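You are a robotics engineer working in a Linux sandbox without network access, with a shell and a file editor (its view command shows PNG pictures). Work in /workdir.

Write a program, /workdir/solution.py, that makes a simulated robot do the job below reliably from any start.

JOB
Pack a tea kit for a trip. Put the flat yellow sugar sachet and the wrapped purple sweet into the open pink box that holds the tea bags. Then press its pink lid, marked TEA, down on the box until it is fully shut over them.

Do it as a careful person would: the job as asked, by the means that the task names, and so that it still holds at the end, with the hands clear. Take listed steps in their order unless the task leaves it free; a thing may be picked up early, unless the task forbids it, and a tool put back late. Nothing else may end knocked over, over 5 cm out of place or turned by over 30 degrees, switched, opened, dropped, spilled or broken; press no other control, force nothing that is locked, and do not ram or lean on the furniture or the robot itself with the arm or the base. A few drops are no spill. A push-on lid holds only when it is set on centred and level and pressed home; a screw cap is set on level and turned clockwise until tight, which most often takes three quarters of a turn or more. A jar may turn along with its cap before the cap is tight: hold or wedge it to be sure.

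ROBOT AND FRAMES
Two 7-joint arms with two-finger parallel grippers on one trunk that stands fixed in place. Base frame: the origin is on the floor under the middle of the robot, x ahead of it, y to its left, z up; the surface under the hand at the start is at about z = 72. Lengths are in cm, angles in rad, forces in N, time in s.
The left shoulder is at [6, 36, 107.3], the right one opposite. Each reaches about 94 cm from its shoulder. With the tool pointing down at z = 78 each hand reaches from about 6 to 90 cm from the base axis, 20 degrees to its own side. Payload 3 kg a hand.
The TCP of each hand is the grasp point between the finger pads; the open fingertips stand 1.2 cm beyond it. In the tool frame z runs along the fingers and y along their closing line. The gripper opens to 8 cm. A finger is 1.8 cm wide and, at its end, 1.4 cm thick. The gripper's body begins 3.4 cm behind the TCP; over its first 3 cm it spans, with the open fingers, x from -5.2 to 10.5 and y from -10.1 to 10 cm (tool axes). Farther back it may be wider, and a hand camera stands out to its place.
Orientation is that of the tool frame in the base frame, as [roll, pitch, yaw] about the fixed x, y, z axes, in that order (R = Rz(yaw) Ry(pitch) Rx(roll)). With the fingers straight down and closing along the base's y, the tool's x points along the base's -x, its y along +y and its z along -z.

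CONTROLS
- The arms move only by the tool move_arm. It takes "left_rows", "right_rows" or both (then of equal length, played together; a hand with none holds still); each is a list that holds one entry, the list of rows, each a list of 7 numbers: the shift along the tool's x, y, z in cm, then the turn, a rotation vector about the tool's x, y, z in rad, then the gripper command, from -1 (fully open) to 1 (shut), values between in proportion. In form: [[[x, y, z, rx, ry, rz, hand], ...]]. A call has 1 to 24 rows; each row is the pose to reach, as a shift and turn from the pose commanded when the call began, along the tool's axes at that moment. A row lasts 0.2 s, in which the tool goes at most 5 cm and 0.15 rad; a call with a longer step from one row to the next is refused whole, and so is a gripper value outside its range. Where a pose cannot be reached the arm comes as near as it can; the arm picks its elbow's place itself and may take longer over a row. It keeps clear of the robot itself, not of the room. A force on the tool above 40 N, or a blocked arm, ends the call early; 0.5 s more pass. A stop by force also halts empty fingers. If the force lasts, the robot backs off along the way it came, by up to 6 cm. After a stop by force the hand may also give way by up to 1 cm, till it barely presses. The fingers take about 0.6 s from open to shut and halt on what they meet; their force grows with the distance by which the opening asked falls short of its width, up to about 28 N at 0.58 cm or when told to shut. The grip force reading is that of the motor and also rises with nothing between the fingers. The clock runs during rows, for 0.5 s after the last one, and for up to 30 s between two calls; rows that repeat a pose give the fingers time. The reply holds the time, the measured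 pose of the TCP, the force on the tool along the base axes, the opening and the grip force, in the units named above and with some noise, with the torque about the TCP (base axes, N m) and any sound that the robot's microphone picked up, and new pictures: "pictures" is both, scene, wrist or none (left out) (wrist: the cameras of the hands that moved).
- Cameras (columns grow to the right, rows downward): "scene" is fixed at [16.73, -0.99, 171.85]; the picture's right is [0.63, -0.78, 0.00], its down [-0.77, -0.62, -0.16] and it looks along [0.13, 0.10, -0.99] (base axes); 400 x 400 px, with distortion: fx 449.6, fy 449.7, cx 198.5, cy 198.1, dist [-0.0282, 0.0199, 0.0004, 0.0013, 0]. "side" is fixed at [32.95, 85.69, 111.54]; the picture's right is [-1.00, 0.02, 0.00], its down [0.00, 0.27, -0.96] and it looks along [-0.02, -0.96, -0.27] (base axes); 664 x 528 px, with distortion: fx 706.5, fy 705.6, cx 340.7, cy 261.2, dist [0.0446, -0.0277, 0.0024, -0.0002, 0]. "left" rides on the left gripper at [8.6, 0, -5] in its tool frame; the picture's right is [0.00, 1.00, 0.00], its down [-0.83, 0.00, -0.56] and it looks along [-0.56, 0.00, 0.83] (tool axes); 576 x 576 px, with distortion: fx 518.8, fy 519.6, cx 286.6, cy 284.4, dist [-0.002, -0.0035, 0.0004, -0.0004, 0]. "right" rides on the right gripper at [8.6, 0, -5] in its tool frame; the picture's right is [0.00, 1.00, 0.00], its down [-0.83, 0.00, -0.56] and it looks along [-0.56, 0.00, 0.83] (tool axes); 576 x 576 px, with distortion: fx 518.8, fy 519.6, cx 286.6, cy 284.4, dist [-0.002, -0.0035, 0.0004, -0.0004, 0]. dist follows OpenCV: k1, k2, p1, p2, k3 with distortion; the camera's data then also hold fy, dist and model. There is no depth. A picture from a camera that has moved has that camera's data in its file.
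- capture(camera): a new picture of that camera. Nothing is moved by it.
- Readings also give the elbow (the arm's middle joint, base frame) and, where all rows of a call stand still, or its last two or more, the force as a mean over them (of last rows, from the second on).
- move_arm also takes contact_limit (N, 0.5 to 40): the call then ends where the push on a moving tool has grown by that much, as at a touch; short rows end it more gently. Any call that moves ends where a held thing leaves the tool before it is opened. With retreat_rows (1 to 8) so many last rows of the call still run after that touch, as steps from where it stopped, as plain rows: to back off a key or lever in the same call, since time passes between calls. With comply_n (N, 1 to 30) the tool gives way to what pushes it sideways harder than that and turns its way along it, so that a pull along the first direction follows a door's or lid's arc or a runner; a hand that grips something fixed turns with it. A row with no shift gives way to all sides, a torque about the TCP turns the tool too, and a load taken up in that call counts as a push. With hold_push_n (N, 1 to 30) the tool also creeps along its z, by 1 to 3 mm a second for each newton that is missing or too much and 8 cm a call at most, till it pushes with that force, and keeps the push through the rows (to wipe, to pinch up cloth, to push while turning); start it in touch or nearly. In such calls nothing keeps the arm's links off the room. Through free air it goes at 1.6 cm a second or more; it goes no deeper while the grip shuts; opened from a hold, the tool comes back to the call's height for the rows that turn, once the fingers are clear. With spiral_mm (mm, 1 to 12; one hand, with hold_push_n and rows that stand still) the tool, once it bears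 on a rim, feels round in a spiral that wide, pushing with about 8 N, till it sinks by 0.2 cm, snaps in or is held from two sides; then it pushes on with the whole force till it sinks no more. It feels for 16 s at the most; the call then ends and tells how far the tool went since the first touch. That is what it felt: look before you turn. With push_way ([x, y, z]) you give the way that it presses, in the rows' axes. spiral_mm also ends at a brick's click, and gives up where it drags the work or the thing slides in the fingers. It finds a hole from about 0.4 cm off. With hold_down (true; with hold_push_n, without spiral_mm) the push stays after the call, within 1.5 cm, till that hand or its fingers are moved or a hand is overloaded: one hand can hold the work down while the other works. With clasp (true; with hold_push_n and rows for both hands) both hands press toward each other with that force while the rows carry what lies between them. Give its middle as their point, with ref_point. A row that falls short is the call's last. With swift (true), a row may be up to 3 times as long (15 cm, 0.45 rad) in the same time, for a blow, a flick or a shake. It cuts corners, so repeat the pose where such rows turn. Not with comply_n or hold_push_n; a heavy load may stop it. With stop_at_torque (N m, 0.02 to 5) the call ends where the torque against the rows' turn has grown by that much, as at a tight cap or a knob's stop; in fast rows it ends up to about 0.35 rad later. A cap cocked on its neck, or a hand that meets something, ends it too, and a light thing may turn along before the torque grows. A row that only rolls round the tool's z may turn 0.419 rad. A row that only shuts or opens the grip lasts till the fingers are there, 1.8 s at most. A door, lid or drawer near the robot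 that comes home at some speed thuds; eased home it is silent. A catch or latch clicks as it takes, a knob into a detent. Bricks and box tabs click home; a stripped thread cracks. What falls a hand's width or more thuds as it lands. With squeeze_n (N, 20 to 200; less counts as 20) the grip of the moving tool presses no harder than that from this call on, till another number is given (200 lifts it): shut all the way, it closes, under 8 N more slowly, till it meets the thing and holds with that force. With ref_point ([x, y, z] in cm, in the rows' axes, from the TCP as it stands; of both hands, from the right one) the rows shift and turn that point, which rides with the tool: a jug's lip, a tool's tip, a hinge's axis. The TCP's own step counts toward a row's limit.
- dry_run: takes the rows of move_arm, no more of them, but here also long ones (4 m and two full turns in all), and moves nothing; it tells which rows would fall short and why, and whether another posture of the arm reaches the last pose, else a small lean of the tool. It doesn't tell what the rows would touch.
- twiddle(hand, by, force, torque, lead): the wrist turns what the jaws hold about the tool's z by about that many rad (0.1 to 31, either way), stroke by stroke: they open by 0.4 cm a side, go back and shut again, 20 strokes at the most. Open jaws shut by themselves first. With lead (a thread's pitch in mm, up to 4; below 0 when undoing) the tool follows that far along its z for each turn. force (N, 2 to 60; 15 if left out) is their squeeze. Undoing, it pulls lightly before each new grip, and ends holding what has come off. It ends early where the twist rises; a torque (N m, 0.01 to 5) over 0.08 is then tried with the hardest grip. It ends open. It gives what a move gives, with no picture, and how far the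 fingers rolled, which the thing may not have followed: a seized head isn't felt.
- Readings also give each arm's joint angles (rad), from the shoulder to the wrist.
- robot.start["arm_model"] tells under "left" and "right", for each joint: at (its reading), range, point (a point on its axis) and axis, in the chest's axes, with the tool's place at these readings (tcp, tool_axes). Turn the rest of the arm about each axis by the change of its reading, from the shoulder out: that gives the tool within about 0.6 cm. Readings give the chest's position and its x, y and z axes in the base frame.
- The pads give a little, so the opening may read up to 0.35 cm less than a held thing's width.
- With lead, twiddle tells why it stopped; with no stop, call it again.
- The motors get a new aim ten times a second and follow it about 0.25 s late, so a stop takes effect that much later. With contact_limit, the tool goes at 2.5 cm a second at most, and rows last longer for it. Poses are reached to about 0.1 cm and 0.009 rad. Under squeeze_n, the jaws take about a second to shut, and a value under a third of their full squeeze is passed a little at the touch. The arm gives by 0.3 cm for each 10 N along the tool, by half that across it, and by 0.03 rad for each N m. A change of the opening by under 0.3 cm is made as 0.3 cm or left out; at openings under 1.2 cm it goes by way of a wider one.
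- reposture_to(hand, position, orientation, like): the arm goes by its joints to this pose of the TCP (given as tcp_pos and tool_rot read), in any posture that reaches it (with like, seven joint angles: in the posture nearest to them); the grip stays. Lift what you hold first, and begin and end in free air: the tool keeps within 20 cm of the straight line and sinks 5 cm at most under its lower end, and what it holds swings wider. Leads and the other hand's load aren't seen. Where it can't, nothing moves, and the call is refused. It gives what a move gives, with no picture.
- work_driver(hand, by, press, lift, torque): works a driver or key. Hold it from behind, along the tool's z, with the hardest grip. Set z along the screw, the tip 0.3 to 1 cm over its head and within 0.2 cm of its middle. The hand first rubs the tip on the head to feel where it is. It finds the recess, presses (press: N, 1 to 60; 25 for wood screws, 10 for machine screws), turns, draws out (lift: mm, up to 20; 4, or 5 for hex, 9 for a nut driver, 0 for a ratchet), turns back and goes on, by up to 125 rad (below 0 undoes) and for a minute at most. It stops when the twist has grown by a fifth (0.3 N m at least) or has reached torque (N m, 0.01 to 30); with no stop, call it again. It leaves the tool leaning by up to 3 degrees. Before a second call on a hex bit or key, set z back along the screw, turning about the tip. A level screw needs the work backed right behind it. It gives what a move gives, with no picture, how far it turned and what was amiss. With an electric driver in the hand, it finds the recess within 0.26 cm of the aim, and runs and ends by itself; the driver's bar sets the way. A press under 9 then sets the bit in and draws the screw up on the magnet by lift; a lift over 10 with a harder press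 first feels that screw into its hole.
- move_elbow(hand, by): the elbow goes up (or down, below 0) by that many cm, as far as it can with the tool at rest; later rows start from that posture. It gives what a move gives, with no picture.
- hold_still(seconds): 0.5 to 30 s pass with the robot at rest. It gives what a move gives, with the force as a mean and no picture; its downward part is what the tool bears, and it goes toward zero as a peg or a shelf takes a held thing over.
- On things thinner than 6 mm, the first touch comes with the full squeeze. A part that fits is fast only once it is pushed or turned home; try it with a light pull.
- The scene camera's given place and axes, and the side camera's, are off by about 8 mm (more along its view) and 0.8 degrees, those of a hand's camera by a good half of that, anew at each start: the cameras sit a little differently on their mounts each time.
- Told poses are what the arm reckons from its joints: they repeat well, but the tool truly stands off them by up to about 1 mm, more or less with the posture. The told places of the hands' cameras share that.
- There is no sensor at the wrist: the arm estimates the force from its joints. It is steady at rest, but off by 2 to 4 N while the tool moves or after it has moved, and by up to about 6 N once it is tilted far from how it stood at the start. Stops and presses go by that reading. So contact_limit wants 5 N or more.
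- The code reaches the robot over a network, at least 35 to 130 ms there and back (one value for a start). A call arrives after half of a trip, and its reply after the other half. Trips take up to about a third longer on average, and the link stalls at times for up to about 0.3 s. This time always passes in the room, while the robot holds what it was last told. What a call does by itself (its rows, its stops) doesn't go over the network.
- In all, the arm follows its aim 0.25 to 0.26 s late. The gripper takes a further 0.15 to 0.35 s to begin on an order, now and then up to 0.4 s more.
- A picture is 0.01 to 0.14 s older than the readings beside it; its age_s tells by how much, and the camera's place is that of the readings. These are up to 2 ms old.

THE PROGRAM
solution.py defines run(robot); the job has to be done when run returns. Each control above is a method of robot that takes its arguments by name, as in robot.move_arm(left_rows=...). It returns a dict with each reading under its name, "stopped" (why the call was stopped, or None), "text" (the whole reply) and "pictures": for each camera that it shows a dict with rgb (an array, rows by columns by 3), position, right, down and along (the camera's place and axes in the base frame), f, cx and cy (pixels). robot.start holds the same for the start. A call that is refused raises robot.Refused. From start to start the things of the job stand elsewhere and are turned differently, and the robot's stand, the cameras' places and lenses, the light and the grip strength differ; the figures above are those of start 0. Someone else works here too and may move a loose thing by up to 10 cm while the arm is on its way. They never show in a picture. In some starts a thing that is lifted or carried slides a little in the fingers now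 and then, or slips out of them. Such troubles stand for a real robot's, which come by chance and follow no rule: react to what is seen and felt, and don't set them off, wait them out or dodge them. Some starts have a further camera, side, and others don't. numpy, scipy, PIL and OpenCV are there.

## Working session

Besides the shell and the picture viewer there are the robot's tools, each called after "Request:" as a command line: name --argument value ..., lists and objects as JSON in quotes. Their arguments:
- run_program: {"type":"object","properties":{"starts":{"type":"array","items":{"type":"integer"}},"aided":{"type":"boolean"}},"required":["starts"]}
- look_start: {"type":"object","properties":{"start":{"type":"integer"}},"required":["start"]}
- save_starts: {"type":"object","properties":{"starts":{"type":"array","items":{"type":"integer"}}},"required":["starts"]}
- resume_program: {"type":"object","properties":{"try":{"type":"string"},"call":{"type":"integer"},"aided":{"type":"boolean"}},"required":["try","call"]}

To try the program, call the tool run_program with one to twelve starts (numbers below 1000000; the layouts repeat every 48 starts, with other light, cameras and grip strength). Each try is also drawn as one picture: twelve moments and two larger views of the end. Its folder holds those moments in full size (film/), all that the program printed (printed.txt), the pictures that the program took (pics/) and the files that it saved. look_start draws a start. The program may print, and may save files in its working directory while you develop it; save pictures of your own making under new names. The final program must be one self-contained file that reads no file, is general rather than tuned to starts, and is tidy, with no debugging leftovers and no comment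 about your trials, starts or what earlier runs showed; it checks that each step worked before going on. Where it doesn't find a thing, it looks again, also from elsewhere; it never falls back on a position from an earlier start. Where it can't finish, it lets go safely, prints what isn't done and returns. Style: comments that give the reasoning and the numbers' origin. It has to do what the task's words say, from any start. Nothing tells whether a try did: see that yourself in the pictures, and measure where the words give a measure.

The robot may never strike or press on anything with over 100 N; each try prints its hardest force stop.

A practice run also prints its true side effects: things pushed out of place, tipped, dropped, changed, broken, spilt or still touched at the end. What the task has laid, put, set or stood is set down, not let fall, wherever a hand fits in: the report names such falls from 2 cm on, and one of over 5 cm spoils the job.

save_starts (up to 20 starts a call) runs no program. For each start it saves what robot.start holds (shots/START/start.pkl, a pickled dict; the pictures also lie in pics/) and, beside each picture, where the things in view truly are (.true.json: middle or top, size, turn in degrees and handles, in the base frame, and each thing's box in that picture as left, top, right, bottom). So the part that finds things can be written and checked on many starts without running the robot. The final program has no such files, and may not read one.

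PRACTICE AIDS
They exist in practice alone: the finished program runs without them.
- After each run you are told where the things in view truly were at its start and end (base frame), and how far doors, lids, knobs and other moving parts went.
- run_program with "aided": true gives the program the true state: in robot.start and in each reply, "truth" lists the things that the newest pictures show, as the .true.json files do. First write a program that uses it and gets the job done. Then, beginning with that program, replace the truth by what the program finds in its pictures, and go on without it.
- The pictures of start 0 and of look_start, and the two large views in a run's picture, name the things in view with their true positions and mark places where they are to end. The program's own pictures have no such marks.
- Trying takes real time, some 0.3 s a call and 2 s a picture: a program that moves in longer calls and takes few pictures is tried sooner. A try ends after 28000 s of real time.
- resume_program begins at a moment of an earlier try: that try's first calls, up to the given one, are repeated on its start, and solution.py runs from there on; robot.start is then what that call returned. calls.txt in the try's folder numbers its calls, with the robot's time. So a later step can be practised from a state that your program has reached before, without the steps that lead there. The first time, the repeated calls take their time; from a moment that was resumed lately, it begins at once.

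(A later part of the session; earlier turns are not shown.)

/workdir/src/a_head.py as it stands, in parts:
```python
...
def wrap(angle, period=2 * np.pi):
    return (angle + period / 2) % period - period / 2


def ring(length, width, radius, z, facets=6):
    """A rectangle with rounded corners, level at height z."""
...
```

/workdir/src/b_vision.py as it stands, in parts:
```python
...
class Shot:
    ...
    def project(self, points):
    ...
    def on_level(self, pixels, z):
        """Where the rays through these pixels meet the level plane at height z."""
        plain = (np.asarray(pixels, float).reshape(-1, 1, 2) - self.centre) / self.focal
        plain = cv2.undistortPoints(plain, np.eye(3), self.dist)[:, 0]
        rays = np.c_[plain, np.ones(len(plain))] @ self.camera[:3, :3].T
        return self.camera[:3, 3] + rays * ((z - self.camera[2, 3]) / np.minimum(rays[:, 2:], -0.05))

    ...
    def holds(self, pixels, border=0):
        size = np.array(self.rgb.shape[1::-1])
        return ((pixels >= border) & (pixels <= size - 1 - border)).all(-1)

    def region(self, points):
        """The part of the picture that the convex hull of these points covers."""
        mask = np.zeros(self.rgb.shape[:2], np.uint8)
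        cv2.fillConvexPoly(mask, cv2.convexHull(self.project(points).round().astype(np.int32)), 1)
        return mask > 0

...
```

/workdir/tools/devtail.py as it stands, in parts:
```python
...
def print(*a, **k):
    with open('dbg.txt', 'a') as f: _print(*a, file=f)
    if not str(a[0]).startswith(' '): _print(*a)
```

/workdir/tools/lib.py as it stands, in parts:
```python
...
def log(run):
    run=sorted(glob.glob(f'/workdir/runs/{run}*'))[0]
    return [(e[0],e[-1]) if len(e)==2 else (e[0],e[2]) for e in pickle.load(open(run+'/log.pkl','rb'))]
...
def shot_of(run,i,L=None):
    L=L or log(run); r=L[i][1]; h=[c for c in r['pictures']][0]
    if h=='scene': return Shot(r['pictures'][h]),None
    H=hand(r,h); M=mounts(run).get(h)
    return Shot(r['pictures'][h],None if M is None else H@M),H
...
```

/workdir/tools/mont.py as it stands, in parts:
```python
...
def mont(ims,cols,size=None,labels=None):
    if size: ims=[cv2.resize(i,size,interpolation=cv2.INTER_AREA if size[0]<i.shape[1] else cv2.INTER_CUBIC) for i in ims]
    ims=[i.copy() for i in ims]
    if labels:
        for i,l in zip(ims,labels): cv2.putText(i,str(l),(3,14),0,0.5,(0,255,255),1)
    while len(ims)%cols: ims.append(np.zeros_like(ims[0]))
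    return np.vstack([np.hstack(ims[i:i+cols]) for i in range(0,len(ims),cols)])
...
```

```bash
cd /workdir && cat src/d_job.py
```

```text
# ----------------------------------------------------------------------- job

LOOKOUT = TABLE + 23.0          # the hand camera sees 13 cm to each side from here
HOVER = TABLE + 10.0            # fingertips 1.8 over the cups
CARRY = TABLE + 8.0             # for the underside of a carried thing: 1 cm over the cups
TRIES = 8

# The fingertips' height over the table in a grasp. The hand's body is 4.6
# above them, so with the sweet it just passes over the 5.0 high sugar box.
OFF_TABLE = {SACHET: 0.2, SWEET: 0.55, LID: 0.35}
SACHET_PINCH = 1.3              # holds the soft, 1.7 wide sachet with under 2 N; more would crush it
LID_WIDTH = 7.35                # as the pads read it

# Grasps as a shift along the thing and a turn against it. Up to 0.5 rad the
# closing fingers turn a small thing into line. The others are a last resort.
GRASPS = {
    SACHET: [(0, turn) for turn in (0, -0.3, 0.3)],
    SWEET: [(0, turn) for turn in (0, -0.25, 0.25, -0.5, 0.5, -0.9, 0.9, -1.25, 1.25, np.pi / 2)],
    LID: [(shift, 0) for shift in (0, -1.5, 1.5, -2.8, 2.8)],
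}

# Where things go, in the box's frame. The sachet only fits along a diagonal;
# the sweet goes on the tea bags beside it, with the fingers clear of the walls.
# The tea bags reach up to 2.8 and the sachet on them to 3.5.
IN_BOX = {SACHET: upright(0, 0, 2.9, np.radians(30)), SWEET: upright(-1.45, 0.85, 3.4, np.radians(62))}


def opening_for(name, turn):
    """Wide enough to pass a thing that lies askew, with 0.4 to spare on each side."""
    if name == LID:
        return WIDE_OPEN
    return 2.0 * abs(np.cos(turn)) + 3.6 * abs(np.sin(turn)) + 0.8


class Job:
    def __init__(self, robot):
        self.robot = robot
        self.arms = [Arm(robot, "left"), Arm(robot, "right")]
        self.arm = None             # the one at work; the other is parked
        self.places = {}            # where each thing was last seen
        self.holding = None         # the name of the thing in the hand
        self.held = None            # its pose in the hand's frame
        self.around = None          # the surroundings from which it was taken
        self.failed = []            # grasps that met something or missed

    def use(self, arm):
        for other in self.arms:
            if other is not arm:
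                other.park()
        self.arm = arm

    def arm_for(self, where):
        """The arm that reaches this place and the box with most ease, else the one nearer its own."""
        def merit(arm):
            there = arm.room(where[:2, 3])
            both = min(there, arm.room(self.places.get(BOX, where)[:2, 3]))
            return min(both, 6.0) + 2.0 * (arm is self.arm) if both > 0 else there - 100.0
        return self.arm if self.holding else max(self.arms, key=merit)

    # ------------------------------------------------------------ looking

    def look(self):
        """A hand camera picture. A held thing is measured anew in each, as it may slide or slip out."""
        shot, hand, name = self.arm.look(), self.arm.at, self.holding
        if name is None:
            return shot
        width = self.arm.reading("grip_width")
        if name == LID:
            where, support = fit(LID, shot, hand @ self.held, IN_HAND, (40, 20, 8, 3, 2))
            held = np.linalg.inv(hand) @ where if support > 0.3 else self.held
            print("   held lid", step_of(np.linalg.inv(hand) @ where).round(3), round(support, 2), width)  #DBG
            if abs(width - LID_WIDTH) > 0.4:
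                held = None
        elif name == SWEET and width > 2.2:         # held by its ends
            held = self.held
        else:
            held = between_fingers(name, shot, hand, -self.held[2, 3])
        if held is None:
            self.places[name] = upright(*(hand @ self.held)[:2, 3], TABLE, yaw_of(hand))
            self.holding = None
            raise Setback(f"the {name} is not in the fingers")
        self.held = held
        shot.hidden = ndimage.binary_dilation(shot.region(apply(hand @ held, SHAPES[name])), iterations=10)
        return shot

    def guesses(self, name):
        """Places worth a close look: the last known, the scene camera's, then a hand camera's sweep."""
        if name in self.places:
            yield self.places[name]
        if self.holding:            # stay over the table; nobody moves a thing by more than 10 cm
            yield from (self.places[name] @ upright(x, y, 0, 0) for x, y in ((0, 8), (0, -8), (8, 0), (-8, 0)))
            return
        self.use(None)
        scene = Shot(self.robot.capture(camera="scene")["pictures"]["scene"])
        for other in {SACHET, SWEET, LID} - {name} - set(self.places):
            for where in spot(other, scene)[:1]:
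                self.places[other] = where
        yield from spot(name, scene)[:3]
        for arm in self.arms:
            for distance, heading in ((36, 0.2), (40, 0.7), (45, 1.1), (62, 0.7), (60, 0.25)):
                self.use(arm)
                arm.travel(arm.from_polar(distance, -heading * arm.sign, TABLE + 32.0, arm.sign * np.pi / 4))
                yield from spot(name, arm.look())[:2]

    def find(self, name, arm=None):
        """Returns a picture from over the thing, in which it has been recognised and measured."""
        for where in self.guesses(name):
            for _ in range(3):
                self.use(arm or self.arm_for(where))
                self.arm.travel(self.arm.above(where, LOOKOUT, 5.0))
                shot = self.look()
                guess, where = where, measure(name, shot, where)
                print("  look", name, self.arm.side, guess[:2, 3].round(2), None if where is None else (where[:2, 3].round(2), np.degrees(yaw_of(where)).round(1)))  #DBG
                if where is None:
                    break
                if apart(where, guess) < 3.5:       # else it may be cut off by the picture's border
                    self.places[name] = where
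                    return shot
        raise Setback(f"the {name} is nowhere to be seen")

    def calibrate(self, arm):
        """Find the hand camera's mounting error from views of the box all round the wrist's range."""
        # An arm that only hands something over may not reach the box; the lid serves as well.
        name = LID if arm.room(self.places[BOX][:2, 3]) < -3.0 else BOX
        self.find(name, arm)
        target, shots = self.places[name], []
        distance, heading = arm.polar(target)[:2]
        for twist, z, shift in ((-1.3, 14, (3, -3)), (-0.4, 10, (0, 0)), (0.5, 20, (5, 1)), (1.4, 11, (1, 2))):
            view = arm.from_polar(distance, heading, TABLE + z, twist) @ upright(*shift, 0, 0)
            arm.travel(arm.within_ring(view), HOVER)
            shots.append(arm.look())

        def placing(numbers, shot):
            shift = shot.camera @ np.linalg.inv(shot.camera @ offset(numbers[3:]))
            return shift @ target @ upright(numbers[0], numbers[1], 0, numbers[2])

        # The task gives about 0.5 cm and 0.01 rad for the mounting error.
        numbers, support = fit_edges(name, shots, placing, [2, 2, 0.3] + [0.5] * 3 + [0.01] * 3,
                                     (45, 30, 15, 6, 3, 2))
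        print("  calib", arm.side, numbers.round(3), np.round(support, 2))  #DBG
        if min(support) < 0.5:
            raise Setback(f"the views of the {name} do not agree")
        arm.mount, arm.calibrated = arm.mount @ offset(numbers[3:]), True
        print('  mount', arm.side, step_of(arm.mount).round(5).tolist())  #DBG
        self.places[name] = target @ upright(numbers[0], numbers[1], 0, numbers[2])

    def look_again(self, name):
        """Measure a thing from where the hand is; someone may have moved it."""
        before = self.places[name]
        where = measure(name, self.look(), before)
        print("  again", name, None if where is None else step_of(np.linalg.inv(before) @ where)[[0, 1, 5]].round(3))  #DBG
        if where is not None:
            self.places[name] = where
        if where is None or apart(where, before) > 1.0 or abs(wrap(yaw_of(where) - yaw_of(before))) > 0.3:
            raise Setback(f"the {name} is no longer where it was")
        return where

    def check_box(self):
        """Measure the box in a picture that also shows the held thing, so their errors cancel."""
        shot, before = self.look(), self.places[BOX]
        where, support = fit(BOX, shot, before)
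        print("   box", step_of(np.linalg.inv(before) @ where).round(3), round(support, 2))  #DBG
        if support < 0.5:
            raise Setback("the box is no longer where it was")
        self.places[BOX] = upright(*where[:2, 3], TABLE, yaw_of(where))
        return shot

    # ------------------------------------------------------------ picking

    def choose_grasp(self, name, shot):
        """The plainest grasp with room for the hand, in the thing's frame, and the opening for it."""
        arm, where, shots = self.arm, self.places[name], [shot]

        def merit(option):
            grasp, opening, awkward = option
            hand = where @ grasp
            twist = abs(arm.polar(hand)[3])
            failures = sum(abs(step_of(np.linalg.inv(hand) @ old)[[0, 1, 5]] / [1, 1, 0.15]).max() < 1
                           for old in self.failed)
            return (min(self.around.clearance(hand, opening), 0.4) - awkward - 0.3 * failures
                    - 0.02 * twist - 10.0 * (twist > 2.6))

        options = [(upright(shift, 0, 0, turn + flip), opening_for(name, turn), 0.05 * abs(shift) + 0.25 * abs(turn))
                   for shift, turn in GRASPS[name] for flip in (0, np.pi)]
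        distance, heading, _, first = arm.polar(arm.at)
        others = sorted(wrap(first + np.pi / 2 * np.arange(1, 4)), key=lambda twist: -twist * np.sign(first))
        while True:
            self.around = Surroundings(name, where, shots)
            best = max(options, key=merit)
            print("  grasp", len(shots), step_of(best[0])[[0, 5]].round(2), round(merit(best), 2), [round(self.around.clearance(where @ o[0], o[1]), 1) for o in options[:2]])  #DBG
            if not others or (merit(best) > 0.35 and arm.room(self.places[BOX][:2, 3]) > 0):
                return best[:2]
            view = arm.from_polar(*arm.polar(where)[:2], LOOKOUT, np.clip(others.pop(0), -2.5, 2.5))
            arm.travel(arm.within_ring(view @ upright(3.0, 0, 0, 0)))
            shots.append(arm.look())

    def pick(self, name):
        shot = self.find(name)
        arm = self.arm_for(self.places[name])
        if arm is not self.arm or not arm.calibrated:
            if not arm.calibrated:
                self.calibrate(arm)
            shot = self.find(name, arm)
        grasp, arm.opening = self.choose_grasp(name, shot)
        arm.travel(at_height(self.places[name] @ grasp, HOVER), HOVER)
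        arm.move(at_height(self.look_again(name) @ grasp, TABLE + 6.3), 1.0, contact_limit=TOUCH)
        hand = self.look_again(name) @ grasp
        self.failed.append(hand)            # until it has proved good
        z = TABLE + FINGERTIP + OFF_TABLE[name]
        arm.settle(at_height(hand, TABLE + 6.3), 0.1)
        arm.move(at_height(hand, TABLE + 3.0), 0.4, contact_limit=TOUCH)
        arm.settle(at_height(hand, TABLE + 3.0), 0.06 if name == LID else 0.1)
        if arm.feel(z, 0.2) and arm.at[2, 3] > z + 0.2:
            raise Setback(f"something is in the way beside the {name}")
        width = arm.grip(SACHET_PINCH if name == SACHET else 0.0, squeeze_n=20)
        print("  grip", width, arm.reading("gripper_force"), arm.at[:3, 3].round(2))  #DBG
        self.holding, self.held = name, upright(-grasp[0, 3] * grasp[0, 0], 0, TABLE - arm.at[2, 3], 0)
        arm.rise_to(arm.at[2, 3] + 1.0, 0.5)
        self.look()
        self.failed.pop()

    def carry_to(self, place):
        """Carry the held thing to over a place; returns that place, turned the way the wrist prefers."""
        arm = self.arm
        if abs(arm.polar(place @ np.linalg.inv(self.held))[3]) > np.pi / 2:
            place = place @ upright(0, 0, 0, np.pi)
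        goal = at_height(place, CARRY) @ np.linalg.inv(self.held)
        arm.travel(goal, goal[2, 3])
        return place

    def let_go(self):
        self.arm.grip(min(self.arm.reading("grip_width") + 0.7, WIDE_OPEN))
        self.places[self.holding] = upright(*(self.arm.at @ self.held)[:2, 3], TABLE, yaw_of(self.arm.at))
        self.holding = None
        self.arm.rise_to(max(self.arm.at[2, 3] + 2.0, TABLE + 7.0), 1.0)

    def lay_aside(self):
        """Set the held thing down nearby, where any grasp has room and one arm reaches it and the box."""
        arm, around, box = self.arm, self.around, self.places[BOX][:2, 3]
        spots = around.spots
        # The table's edge does not show against the dark floor, but between the things there is table.
        known = np.array([where[:2, 3] for where in self.places.values()])
        on_table = ((spots >= known.min(0)) & (spots <= known.max(0) + [8.0, 0.0])).all(-1)
        onward = np.max([np.minimum(other.room(spots), other.room(box) + 3.0) for other in self.arms], 0)
        # The hand's body reaches 10.5 from its middle, the lid with the fingers 7, the box 5.3.
        margin = np.min([around.to_tall - 10.5, around.to_any - 7.0, np.linalg.norm(spots - box, axis=-1) - 12.3,
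                         arm.room(spots), onward, np.full(on_table.shape, 2.5)], 0)
        merit = margin - 0.02 * np.linalg.norm(spots - self.places[self.holding][:2, 3], axis=-1) - 100 * ~on_table
        spot = spots.reshape(-1, 2)[merit.argmax()]
        print("  aside", spot.round(1), merit.max().round(2))  #DBG
        place = self.carry_to(upright(*spot, TABLE, yaw_of(arm.at)))
        self.look()
        arm.move(at_height(place, TABLE + 0.6) @ np.linalg.inv(self.held), 0.5, contact_limit=TOUCH)
        arm.feel(arm.at[2, 3] - 0.55, 0.05)
        self.let_go()

    def fetch(self, name):
        """End up holding a thing squarely, in a hand that reaches the box."""
        if self.holding:
            self.find(BOX)
        else:
            self.pick(name)
        askew = name == SWEET and self.arm.reading("grip_width") > 2.2
        if askew or abs(self.held[0, 3]) > 1.2 or self.arm.room(self.places[BOX][:2, 3]) < 0:
            self.lay_aside()
            raise Setback(f"the {name} had to be moved to a better place first")

    # ------------------------------------------------------------ packing

    def line_up(self, place, heights, within):
        """Bring the held thing over a place in the box's frame, measuring again at each height."""
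        arm = self.arm
        place = np.linalg.inv(self.places[BOX]) @ self.carry_to(self.places[BOX] @ place)
        for height in heights:
            self.check_box()
            goal = at_height(self.places[BOX] @ place, TABLE + height) @ np.linalg.inv(self.held)
            arm.move(goal, 1.0, contact_limit=TOUCH)
        arm.settle(goal, within)
        return place

    def pack(self, name):
        self.fetch(name)
        arm = self.arm
        self.line_up(IN_BOX[name], (RIM + 1.0, RIM + 1.0), 0.06)
        z = TABLE + IN_BOX[name][2, 3] - self.held[2, 3]
        if arm.feel(z, 0.25) and arm.at[2, 3] > z + 0.7:
            raise Setback(f"the {name} caught on the box")
        print("  down", arm.at[:3, 3].round(2), arm.reading("ft_force"))  #DBG
        self.check_box()
        self.let_go()
        arm.travel(arm.above(self.places[BOX], TABLE + 15.0, -1.0))
        if not lies_inside(name, self.check_box(), self.places[BOX]):
            raise Setback(f"the {name} does not lie inside the box")

    def shut(self):
        self.fetch(LID)
        arm = self.arm
        place = self.line_up(np.eye(4), (RIM + 0.5, RIM + 0.3), 0.04)
        for _ in range(3):
            self.check_box()
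            # Seen from this side, a lid that sits true seems 0.045 short of the box's middle.
            goal = at_height(self.places[BOX] @ place, TABLE + RIM + 0.3) @ upright(-0.045, 0, 0, 0) @ np.linalg.inv(self.held)
            error = step_of(np.linalg.inv(arm.at) @ goal)
            print("  aim", error.round(3))  #DBG
            arm.settle(goal)
            if abs(error * [1, 1, 0, 3, 3, 4]).max() < 0.07:
                break
        home = TABLE + SHUT_HEIGHT - LID_HEIGHT - self.held[2, 3]
        touched = arm.feel(home - 0.3, 0.05)
        self.check_box()
        lid = arm.at @ self.held
        print("  seat", touched, lid[:3, 3].round(2), tilt_of(lid).round(3), step_of(np.linalg.inv(lid) @ self.places[BOX] @ place)[[0, 1, 5]].round(3))  #DBG
        # The skirt slides on freely to 0.2 above home; riding on the rim it stays 0.45 higher.
        if not arm.snapped and (not touched or lid[2, 3] > TABLE + SHUT_HEIGHT - LID_HEIGHT + 0.4 or tilt_of(lid) > 0.025):
            arm.rise_to(arm.at[2, 3] + 1.0, 0.2)
            raise Setback("the lid did not slide over the rim")
        arm.feel(home - 0.8, 0.05, 18.0)
        self.look()
        lid = arm.at @ self.held
        print("  press", lid[:3, 3].round(2), tilt_of(lid).round(3), arm.snapped)  #DBG
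        if not arm.snapped: print("NO SNAP")  #DBG
        self.let_go()
        arm.travel(arm.above(self.places[BOX], TABLE + 15.0, 0.0))
        arm.look()

    def insist(self, step, *arguments):
        """Repeat a step after each setback; tells whether it worked in the end."""
        for _ in range(TRIES):
            try:
                step(*arguments)
                return True
            except (Setback, self.robot.Refused) as why:
                print(f"Trying again: {why}.")
                self.withdraw()
        return False

    def withdraw(self):
        """Straight up, with whatever is in the fingers."""
        if self.arm:
            self.arm.look()  #DBG
            self.arm.follow(self.arm.line(at_height(self.arm.at, max(HOVER, self.arm.at[2, 3])), 1.0))


def run(robot):
    job = Job(robot)
    done = job.insist(job.find, BOX) and job.insist(job.pack, SACHET) and job.insist(job.pack, SWEET) and job.insist(job.shut)
    if job.holding:
        job.insist(job.lay_aside)
    job.use(None)
    print("done" if done else "NOT DONE")
```

```bash
cd /workdir && ls tools runs shots && cat tools/devtail.py tools/xhead.py tools/lib.py tools/show.py tools/calls.py tools/t_lab.py && cat runs/012_start18/dbg.txt | tail -30
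```

```text
runs:
003_start1
004_start11
005_start11
006_start11
007_start11
008_start4
009_start4
010_start0
010_start1
010_start2
010_start3
010_start5
010_start6
010_start7
010_start8
011_start4
012_start1
012_start10
012_start15
012_start18
012_start20
012_start8
013_start20
014_start20
015_start1
015_start20
015_start22
016_start20

shots:
0
1
10
11
12
13
14
15
16
17
18
19
2
20
21
22
23
24
25
26
27
28
29
3
30
31
4
5
6
7
8
9

tools:
base.py
build.sh
calls.py
col.py
devtail.py
e1.py
e2.py
e3.py
e4.py
e5.py
feas.py
hold.py
lib.py
mont.py
shape.py
shape2.py
shape3.py
show.py
summ.py
summ2.py
t_cast.py
t_dims.py
t_f.py
t_fit.py
t_hand.py
t_hl.py
t_in.py
t_lab.py
t_lid.py
t_rel.py
t_spot.py
x1.py
x2.py
x3.py
xhead.py


# ---- development logging (never part of the final file)
import pickle as _pk, time as _tm, traceback as _tb
class _Log:
    def __init__(s, robot):
        s._r = robot; s.start = robot.start; s.Refused = robot.Refused; s.log = [('start', {}, robot.start)]
    def __getattr__(s, n):
        f = getattr(s._r, n)
        def call(**k):
            r = f(**k)
            st = [x.name for x in _tb.extract_stack()[:-1] if 'solution' in x.filename or x.filename.startswith('<')]
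            s.log.append(('/'.join(st[2:]), {a: b for a, b in k.items()}, r))
            return r
        return call
np.set_printoptions(suppress=True, linewidth=200, legacy="1.25")
_run = run
def run(robot):
    g = _Log(robot)
    try:
        _run(g)
    finally:
        _pk.dump(g.log, open('log.pkl', 'wb'))
_print = print
def print(*a, **k):
    with open('dbg.txt', 'a') as f: _print(*a, file=f)
    if not str(a[0]).startswith(' '): _print(*a)

NAMES={SACHET:'yellow sugar sachet',SWEET:'wrapped sweet',LID:'pink tea box lid',BOX:'pink tea box'}
def true(r,n):
    x=[t for t in r['truth'] if t['name']==NAMES[n] and 'centre' in t][0]
    if 'corners' in x:
        c=np.array(x['corners']);e=[np.linalg.norm(c[i]-c[(i+1)%4]) for i in range(2)]
        i=int(np.argmax(e)); v=c[i]-c[i+1]+c[(i+3)%4]-c[(i+2)%4]; yaw=np.arctan2(v[1],v[0])
    else: yaw=np.radians(x['yaw'])
    return upright(*x['centre'],yaw),x
def tell(r,n):
    T,x=true(r,n); return f"{n} {x['centre']} yaw {np.degrees(yaw_of(T)):.0f} tilt {x.get('tilt')} {x.get('foot_top_z',x.get('top_z'))}"
import glob,pickle,sys
exec(''.join(open(f).read() for f in sorted(glob.glob('/workdir/src/[a-z]_*.py'))))
sys.path.insert(0,'/workdir/tools')
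from mont import mont
def log(run):
    run=sorted(glob.glob(f'/workdir/runs/{run}*'))[0]
    return [(e[0],e[-1]) if len(e)==2 else (e[0],e[2]) for e in pickle.load(open(run+'/log.pkl','rb'))]
def pics(run,h):
    return [(t,r,r['pictures'][h]) for t,r in log(run) if h in (r.get('pictures') or {})]
def overlay(sh):
    im=sh.rgb[...,::-1].astype(np.uint8).copy()
    for m,c in ((sh.masks[BOX],(0,255,0)),(sh.masks[SWEET],(0,0,255)),(sh.masks[SACHET],(255,128,0))):
        e=m&~ndimage.binary_erosion(m); im[e]=c
    return im
def draw(im,sh,name,T,c=(0,255,255)):
    cv2.polylines(im,[cv2.convexHull(sh.project(apply(T,SHAPES[name])).round().astype(np.int32))],True,c,1)
def hand(r,h):
    return pose(r[h+'_tcp_pos'],Rotation.from_euler('xyz',r[h+'_tool_rot']).as_matrix())@FINGERS_DOWN
np.set_printoptions(suppress=True,precision=3,linewidth=170)
def mounts(run):
    import re
    run=sorted(glob.glob(f'/workdir/runs/{run}*'))[0]; out={}
    for m in re.finditer(r'mount (\w+) \[([^\]]*)\]',open((glob.glob(run+'/dbg.txt')+[run+'/printed.txt'])[0]).read()):
        out[m[1]]=offset(np.array(m[2].split(','),float))
    return out
def shot_of(run,i,L=None):
    L=L or log(run); r=L[i][1]; h=[c for c in r['pictures']][0]
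    if h=='scene': return Shot(r['pictures'][h]),None
    H=hand(r,h); M=mounts(run).get(h)
    return Shot(r['pictures'][h],None if M is None else H@M),H
def resid(im,sh,name,T,reach=3):
    pts,n,f,_=sh.edges(name,T,reach); g=((f-sh.project(apply(T,pts)))*n).sum(1)
    for a,b,c in zip(f,n,g): cv2.line(im,tuple(a.round().astype(int)),tuple((a+b*c*10).round().astype(int)),(0,255,0),1)
from lib import *
run=sys.argv[1]; a=int(sys.argv[2]) if len(sys.argv)>2 else 0; b=int(sys.argv[3]) if len(sys.argv)>3 else None
w=int(sys.argv[4]) if len(sys.argv)>4 else 300
ims=[];labs=[]
for i,(t,r) in enumerate(log(run)):
    if i<max(a,1) or (b and i>b): continue
    for c,p in (r.get('pictures') or {}).items():
        ims.append(cv2.resize(p['rgb'][...,::-1],(w,w),interpolation=cv2.INTER_AREA)); labs.append(f"{i} {t.split('/')[-3] if t.count('/')>1 else t} {c[0]} {r[c+'_tcp_pos'][2] if c in('left','right') else ''}")
cv2.imwrite('/workdir/tmp/a.png',mont(ims,max(1,1800//w),None,labs))
from lib import *
run=sorted(glob.glob(f'/workdir/runs/{sys.argv[1]}*'))[0]; a=int(sys.argv[2]) if len(sys.argv)>2 else 1; b=int(sys.argv[3]) if len(sys.argv)>3 else 9999
for i,(t,k,r) in enumerate(pickle.load(open(run+'/log.pkl','rb'))):
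    if not a<=i<=b or 'time' not in r: continue
    h='left' if 'left_rows' in k else 'right'
    extra=[l for l in r['text'].split('\n') if l.startswith('heard')]
    print(i,'/'.join(t.split('/')[-4:]),h[0],r['time'],r[h+'_tcp_pos'],r[h+'_ft_force'],r[h+'_grip_width'],r[h+'_gripper_force'],(r['stopped'] or '')[:150],*extra)
    if len(sys.argv)>4:
        for x in r.get('truth',[]):
            if 'centre' in x and x['name'] in('yellow sugar sachet','wrapped sweet','pink tea box','pink tea box lid'): print('       ',x['name'],x['centre'],x.get('yaw'),x.get('tilt'),x.get('foot_top_z'),x.get('top_z',''))
from lib import *
def labels(shot):
    green = cv2.GaussianBlur(shot.rgb[..., 1], (0, 0), 0.6)
    paper = cv2.morphologyEx(green, cv2.MORPH_CLOSE, np.ones((9, 9)))
    ink = (green < 0.85 * paper) & (paper > 2.5 * np.percentile(green, 20))
    return ink
ims=[];labs=[]
for run,ix in (('012_start20',None),('012_start1',None),('012_start15',None)):
    L=log(run); n=0
    for i,(t,r) in enumerate(L):
        if not i or not r.get('pictures') or 'scene' in r['pictures'] or 'shut' not in t: continue
        sh,H=shot_of(run,i,L)
        x=[x for x in r['truth'] if x['name']=='pink tea box lid' and 'centre' in x]
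        if H[2,3]<90 or not x: continue
        c=sh.project(np.array(x[0]['centre']))
        if not sh.holds(c,100) or (run!='012_start15' and x[0]['tilt']==0 and n>0) or n>=4: continue
        n+=1; u,v=c.round().astype(int)
        im=sh.rgb[...,::-1].astype(np.uint8).copy(); k=labels(sh); im2=im.copy(); im2[k]=(0,255,0)
        f=lambda a:cv2.resize(cv2.getRectSubPix(a,(260,260),(float(u),float(v))),(300,300))
        ims+= [f(im),f(im2)]; labs+=[f'{run} {i} t{x[0]["tilt"]}','']
cv2.imwrite('/workdir/tmp/a.png',mont(ims,6,None,labs))
   held sweet 1.79 [-1.    0.96] 0.973
   box [ 0.007 -0.016  0.009 -0.     0.     0.   ] 0.9
   box [ 0.044 -0.021 -0.01  -0.    -0.     0.001] 1.0
   inside sweet 2.53 0.0
  look lid left [40.72 33.68] (array([38.86, 34.28]), 90.2)
  look tea box left [32.98 13.5 ] (array([33.28, 13.81]), 10.4)
  calib left [-0.391 -0.162  0.001  0.235  0.215  0.164 -0.005 -0.003  0.003] [0.89 1.   0.99 1.  ]
  mount left [8.49075, -0.03777, 5.00527, 1.87607, -1.88107, -0.58402]
  look lid left [38.86 34.28] (array([39.08, 33.86]), 89.9)
  grasp 1 [-2.8   3.14] 0.21 [-1.1, -0.0]
  grasp 2 [-2.8  0. ] 0.25 [-0.0, -0.0]
  grasp 3 [0. 0.] 0.28 [0.3, 0.3]
  grasp 4 [0. 0.] 0.39 [0.9, 0.9]
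  again lid [ 0.093  0.037 -0.   ]
  again lid [-0.026  0.006 -0.   ]
  grip 7.34 16.0 [39.13 33.9  73.56]
   held lid [ 0.023  0.006 -1.498 -0.002 -0.005 -0.   ] 0.96 7.34
   held lid [ 0.024  0.007 -1.496 -0.003 -0.005  0.   ] 0.79 7.34
   box [-0.022 -0.017  0.011 -0.     0.     0.   ] 1.0
   held lid [ 0.029  0.006 -1.495 -0.003 -0.003  0.   ] 0.67 7.34
   box [-0.006  0.038  0.026 -0.    -0.     0.001] 1.0
   held lid [ 0.029  0.006 -1.495 -0.003 -0.003  0.   ] 0.65 7.34
   box [ 0.037 -0.007  0.028 -0.    -0.    -0.002] 1.0
  aim [-0.014 -0.047 -0.055  0.006  0.003 -0.   ]
   held lid [ 0.029  0.006 -1.496 -0.002 -0.003  0.   ] 0.66 7.34
   box [-0.015 -0.034  0.02  -0.    -0.    -0.001] 1.0
  seat True [32.9  13.54 76.11] 0.004 [ 0.033 -0.003 -0.001]
   held lid [ 0.025  0.001 -1.469 -0.009 -0.001 -0.001] 0.67 7.34
  press [32.93 13.44 75.98] 0.004 True
done
```

View /workdir/start0/pics/000_scene.png

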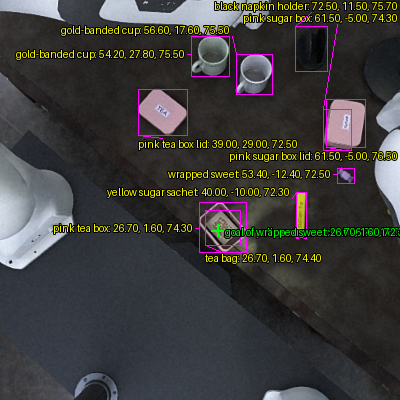

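```bash
cd /workdir && cat tools/t_cast.py tools/t_in.py tools/t_spot.py tools/x3.py tools/mont.py; cp -r src tmp/src_v2
```

```text
from lib import *
def tr(r,n):
    for x in r.get('truth',[]):
        if x['name']==n and 'centre' in x: return x
for d in sorted(glob.glob('/workdir/runs/012*')+glob.glob('/workdir/runs/010_start[0-7]')):
    run=d[14:]; L=log(run)[:110]; out={}
    for i,(t,r) in enumerate(L):
        if not i or not r.get('pictures') or 'scene' in r['pictures']: continue
        sh,H=shot_of(run,i,L); h=list(r['pictures'])[0]
        sm=cv2.GaussianBlur(sh.rgb,(0,0),0.8)+4; red,blue=np.log(sm[...,0]/sm[...,1]),np.log(sm[...,2]/sm[...,1])
        o=out.setdefault(h,{'box':[],'sweet':[],'est':[],'sach':[]})
        o['est'].append([np.median(red-sh.tones[0]),np.median(blue-sh.tones[1])])
        x=tr(r,'pink tea box')
        if x and H[2,3]>81.9:
            box=upright(*x['centre'][:2],72,np.radians(x['yaw'])); box,s=fit(BOX,sh,box)
            rim=sh.region(apply(box,ring(9.1,6.5,1.15,RIM)))&~sh.region(apply(box,ring(8.7,6.1,0.95,RIM)))
            if s>0.8 and rim.sum()>500: o['box'].append([np.median(red[rim]),np.median(blue[rim])])
        x=tr(r,'wrapped sweet')
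        if x and x['centre'][2]<73 and H[2,3]>76:
            m=sh.region(apply(upright(*x['centre'][:2],72,np.radians(x['yaw'])),ring(1.4,1.0,0,0.9,0)))
            if m.sum()>100 and np.median((blue-red)[m])>0.05: o['sweet'].append([np.median(red[m]),np.median(blue[m])])
    for h,o in out.items():
        print(run,h[0],*[f"{k} n{len(v)} {np.median(v,0).round(2)} {np.min(v,0).round(2)}..{np.max(v,0).round(2)}" for k,v in o.items() if v and k!='sach'],sep=' | ')
from lib import *
def tr(r,n):
    for x in r.get('truth',[]):
        if x['name']==n and 'centre' in x: return x
ims=[];labs=[]
for d in sorted(glob.glob('/workdir/runs/012*')+glob.glob('/workdir/runs/010_start[01356]')+glob.glob('/workdir/runs/009*')):
    run=d[14:]; L=log(run); n=0
    for i,(t,r) in enumerate(L):
        if not i or not r.get('pictures') or 'scene' in r['pictures'] or '/pack/' not in t or 'pick' in t or 'bring' in t or 'line_up' in t: continue
        sh,H=shot_of(run,i,L)
        if H[2,3]<86: continue
        n+=1
        x=tr(r,'pink tea box'); box=upright(*x['centre'][:2],72,np.radians(x['yaw'])); box,_=fit(BOX,sh,box)
        red,blue,light=sh.tones
        opening=sh.region(apply(box,ring(8.6,6.0,0.9,RIM))); rim=sh.region(apply(box,ring(9.1,6.5,1.15,RIM)))&~sh.region(apply(box,ring(8.7,6.1,0.95,RIM)))
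        d0=np.median((blue-red)[rim]); b0=np.median(blue[rim]); r0=np.median(red[rim])
        area=sh.pixels_per_cm(box[:3,3]+[0,0,RIM])**-2
        m=lambda a,b:ndimage.binary_opening((blue-red-d0>a)&(blue-b0>b),iterations=1)
        print(run,n,'rim r,b %.2f %.2f'%(r0,b0),[ (round((m(a,b)&opening).sum()*area,2),round((m(a,b)&rim).sum()*area,3)) for a,b in((0.08,0.05),(0.12,0.08),(0.16,0.1))])
        if n==2 or len(ims)<0:
            im=sh.rgb[...,::-1].astype(np.uint8).copy(); k=m(0.12,0.08); im[k&~ndimage.binary_erosion(k)]=(0,255,0); ims.append(im[20:360,140:440]); labs.append(run)
cv2.imwrite('/workdir/tmp/a.png',mont(ims,5,None,labs))
from lib import *
from summ import truth
import time
N={BOX:'pink tea box',LID:'pink tea box lid',SACHET:'yellow sugar sachet',SWEET:'wrapped sweet'}
ims=[]
for s in range(32):
    d=pickle.load(open(f'/workdir/shots/{s}/start.pkl','rb')); T={t['name']:t for t in truth(s)}
    t0=time.time(); sh=Shot(d['pictures']['scene']); im=overlay(sh); o=f'{s:2d} '
    for n in N:
        c=spot(n,sh); t=T.get(N[n])
        for w in c: draw(im,sh,n,w)
        o+=f'| {n} '+(' '.join('%.1f'%np.linalg.norm(w[:2,3]-t['centre'][:2])+('/%.0f'%np.degrees(wrap(yaw_of(w)-np.radians(t.get('yaw',35)),np.pi)) if i==0 else '') for i,w in enumerate(c)) if t else '?%d'%len(c)).ljust(14)
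    print(o,'%.1fs'%(time.time()-t0)); ims.append(im)
cv2.imwrite('/workdir/tmp/m.png',mont(ims[16:28],4))

def run(robot):
    a=Arm(robot,'right'); Arm(robot,'left').park()
    home=upright(*true(robot.start,SACHET)[0][:2,3]+[-1,39],72,np.pi/2)
    a.travel(a.above(home,95)); a.look()
    for name,tips in [(LID,0.35)]*6+[(LID,0.12)]*6:
        T,x=true(a.reply,name)
        if x['tilt']>3 or T[2,3]>73: print('off table',tell(a.reply,name)); break
        g=a.easier_way(at_height(T,77)); a.opening=8; a.travel(g,80); a.settle(g); a.move(at_height(g,73.8),1); a.feel(73.2+tips,0.1)
        w=a.grip(0,squeeze_n=20); out=[]
        def rel():
            p=apply(np.linalg.inv(a.at),true(a.reply,name)[0][:3,3]); out.append(f"({p[0]:.2f},{p[2]:.2f})")
        try:
            rel(); a.rise_to(74.5,.5); rel(); a.rise_to(81.5); rel()
            for d in (-3,1):
                a.travel(a.easier_way(upright(home[0,3]-0.5,home[1,3]+d-1,81.5,np.pi/2+d*0.03)),81.5); rel()
            a.rise_to(73.2+tips+0.3,1); a.feel(73.2+tips,0.1); rel()
        except Setback as e: out.append('LOST'); rel()
        print(tips,w,*out)
        a.grip(8); a.rise_to(88); a.look()
import sys,cv2,numpy as np
def mont(ims,cols,size=None,labels=None):
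    if size: ims=[cv2.resize(i,size,interpolation=cv2.INTER_AREA if size[0]<i.shape[1] else cv2.INTER_CUBIC) for i in ims]
    ims=[i.copy() for i in ims]
    if labels:
        for i,l in zip(ims,labels): cv2.putText(i,str(l),(3,14),0,0.5,(0,255,255),1)
    while len(ims)%cols: ims.append(np.zeros_like(ims[0]))
    return np.vstack([np.hstack(ims[i:i+cols]) for i in range(0,len(ims),cols)])
if __name__=='__main__':
    out,cols,w=sys.argv[1],int(sys.argv[2]),int(sys.argv[3]); fs=sys.argv[4:]
    ims=[cv2.imread(f) for f in fs]
    cv2.imwrite(out,mont(ims,cols,(w,int(w*ims[0].shape[0]/ims[0].shape[1])),[f[-26:] for f in fs]))
```

```bash
cd /workdir/tools && cat > t_lab2.py <<'EOF'
from lib import *
def words(shot):
    green = cv2.GaussianBlur(shot.rgb[..., 1], (0, 0), 0.6)
    paper = cv2.morphologyEx(green, cv2.MORPH_CLOSE, np.ones((9, 9)))
    red, blue, light = shot.tones
    ink = (green < 0.85 * paper) & (paper > 2.5 * np.percentile(green, 20))
    return ink,green,paper
ims=[];labs=[]
for run in ('012_start20','012_start1','012_start15','012_start8','012_start10','012_start18','010_start3','010_start6'):
    L=log(run); n=0
    for i,(t,r) in enumerate(L):
        if not i or not r.get('pictures') or 'scene' in r['pictures']: continue
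        sh,H=shot_of(run,i,L)
        if H[2,3]<90 or H[2,3]>97: continue
        for nm in ('pink tea box lid','pink sugar box lid'):
            x=[x for x in r['truth'] if x['name']==nm and 'centre' in x]
            if not x: continue
            x=x[0]; P=np.array(x['centre'])+[0,0,0.55]
            c=sh.project(P)
            if not sh.holds(c,60) or n>=(6 if run in('012_start20','012_start1') else 3): continue
            if run in('012_start20','012_start1') and x.get('tilt',0)==0 and n>1: continue
            n+=1
            ink,g,p=words(sh); red,blue,light=sh.tones
            near=sh.region(P+ring(3.6,3.6,1.7,0))
            k=ink&near
            if k.sum()<5: print(run,i,nm,'none'); continue
            rows,cols=np.nonzero(k); pts=sh.on_level(np.c_[cols,rows],P[2])[:,:2].astype(np.float32)
            (cx,cy),(w,h),a=cv2.minAreaRect(pts)
            if w<h: w,h,a=h,w,a+90
            around=ndimage.binary_dilation(k,iterations=4)&~ndimage.binary_dilation(k,iterations=2)
            print(run,i,nm[5:8],x.get('tilt'),'size %.2f %.2f'%(w,h),'off',(np.array([cx,cy])-P[:2]).round(2),'yaw %.1f'%np.degrees(wrap(np.radians(a-x['yaw']),np.pi)),'ink r,b %.2f %.2f'%(np.median(red[k]),np.median(blue[k])),'ratio %.2f'%np.median((g/p)[k]),'paper r,b,l %.2f %.2f %.1f'%(np.median(red[around]),np.median(blue[around]),np.median(light[around])))
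            u,v=c; im=sh.rgb[...,::-1].astype(np.uint8).copy()
            ims.append(cv2.resize(cv2.getRectSubPix(im,(120,120),(float(u),float(v))),(200,200))); labs.append(f'{run[4:]} {i}')
cv2.imwrite('/workdir/tmp/a.png',mont(ims,8,None,labs))
EOF
python3 t_lab2.py
```

```text
012_start20 9 sug 0 size 2.60 0.51 off [-0.19  0.06] yaw 0.9 ink r,b 0.03 0.17 ratio 0.77 paper r,b,l -0.02 0.06 4.4
012_start20 11 tea 0 size 2.61 0.96 off [-0.02  0.12] yaw -0.2 ink r,b 0.09 0.16 ratio 0.67 paper r,b,l 0.01 0.00 4.1
012_start20 101 tea 6 size 3.01 1.29 off [-0.12  0.18] yaw -7.0 ink r,b 0.12 0.23 ratio 0.59 paper r,b,l 0.00 0.01 4.0
012_start20 102 tea 6 size 3.01 1.27 off [-0.13  0.18] yaw -7.5 ink r,b 0.12 0.24 ratio 0.59 paper r,b,l 0.00 0.03 4.1
012_start20 105 tea 6 size 2.77 1.33 off [-0.06  0.03] yaw -8.0 ink r,b 0.10 0.21 ratio 0.61 paper r,b,l 0.01 0.02 4.1
012_start20 111 tea 6 size 2.97 1.46 off [-0.07 -0.05] yaw 0.5 ink r,b 0.12 0.22 ratio 0.60 paper r,b,l 0.01 -0.01 3.9
012_start1 7 tea 0 size 2.53 0.96 off [-0.02  0.03] yaw -0.0 ink r,b 0.07 0.14 ratio 0.71 paper r,b,l 0.01 -0.01 4.2
012_start1 9 sug 0 size 2.59 0.43 off [-0.15  0.05] yaw 1.5 ink r,b 0.06 0.15 ratio 0.79 paper r,b,l -0.01 0.01 4.1
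012_start1 117 tea 40 size 2.34 0.57 off [0.29 0.27] yaw -0.3 ink r,b 0.03 0.16 ratio 0.72 paper r,b,l 0.01 0.07 3.7
012_start1 118 tea 40 size 2.34 0.57 off [0.29 0.27] yaw -0.2 ink r,b 0.03 0.17 ratio 0.72 paper r,b,l 0.01 0.07 3.7
012_start1 121 tea 40 size 2.35 0.55 off [0.29 0.24] yaw -0.0 ink r,b 0.03 0.15 ratio 0.73 paper r,b,l 0.01 0.07 3.7
012_start1 137 tea 40 size 2.35 0.74 off [0.3  0.28] yaw 0.3 ink r,b 0.05 0.20 ratio 0.67 paper r,b,l -0.00 0.07 3.9
012_start15 5 tea 0 size 2.89 1.13 off [0.07 0.16] yaw 5.1 ink r,b 0.10 0.20 ratio 0.59 paper r,b,l 0.03 0.02 4.2
012_start15 9 tea 0 size 3.01 1.06 off [0.09 0.19] yaw -3.5 ink r,b 0.08 0.24 ratio 0.56 paper r,b,l 0.01 0.07 4.7
012_start15 15 tea 0 size 3.38 1.17 off [ 0.04 -0.02] yaw -2.0 ink r,b 0.09 0.21 ratio 0.58 paper r,b,l 0.04 0.05 4.5
012_start8 6 tea 0 size 3.45 1.48 off [0.02 0.02] yaw 0.1 ink r,b 0.13 0.19 ratio 0.59 paper r,b,l 0.02 -0.02 4.9
012_start8 8 sug 0 size 2.60 0.51 off [0.04 0.01] yaw 1.9 ink r,b 0.06 0.15 ratio 0.73 paper r,b,l -0.01 0.03 4.5
012_start8 16 tea 0 size 3.47 1.48 off [0.01 0.04] yaw -0.0 ink r,b 0.12 0.17 ratio 0.62 paper r,b,l 0.02 -0.04 4.8
012_start10 10 sug 0 size 2.65 0.45 off [-0.2   0.05] yaw 0.4 ink r,b 0.02 0.16 ratio 0.77 paper r,b,l -0.03 0.07 4.5
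012_start10 23 sug 0 size 2.65 0.51 off [-0.15  0.07] yaw 0.6 ink r,b 0.03 0.17 ratio 0.75 paper r,b,l -0.03 0.07 4.5
012_start10 51 sug 0 size 2.69 0.56 off [-0.1   0.08] yaw 1.7 ink r,b 0.04 0.14 ratio 0.73 paper r,b,l -0.00 0.05 5.0
012_start18 9 sug 0 size 2.60 0.49 off [-0.11 -0.27] yaw 0.5 ink r,b 0.06 0.16 ratio 0.75 paper r,b,l -0.02 0.00 4.4
012_start18 22 sug 0 size 2.60 0.51 off [-0.05 -0.32] yaw -0.2 ink r,b 0.05 0.14 ratio 0.77 paper r,b,l -0.02 0.00 4.4
012_start18 46 pink tea box lid none
010_start3 15 tea 0 size 3.46 1.44 off [ 0.16 -0.05] yaw -0.2 ink r,b 0.10 0.28 ratio 0.54 paper r,b,l -0.02 0.04 5.2
010_start3 72 tea 0 size 2.64 1.18 off [ 0.26 -0.04] yaw 0.8 ink r,b 0.08 0.24 ratio 0.56 paper r,b,l -0.02 0.02 4.7
010_start6 7 tea 0 size 2.64 1.24 off [ 0.03 -0.05] yaw -0.6 ink r,b 0.12 0.23 ratio 0.55 paper r,b,l 0.06 0.07 4.4
010_start6 9 sug 0 size 3.05 1.42 off [-0.03 -0.21] yaw -0.5 ink r,b 0.06 0.17 ratio 0.70 paper r,b,l 0.06 0.07 4.0
010_start6 11 tea 0 size 3.19 1.44 off [0.05 0.06] yaw 3.4 ink r,b 0.12 0.20 ratio 0.59 paper r,b,l 0.06 0.05 4.2
```

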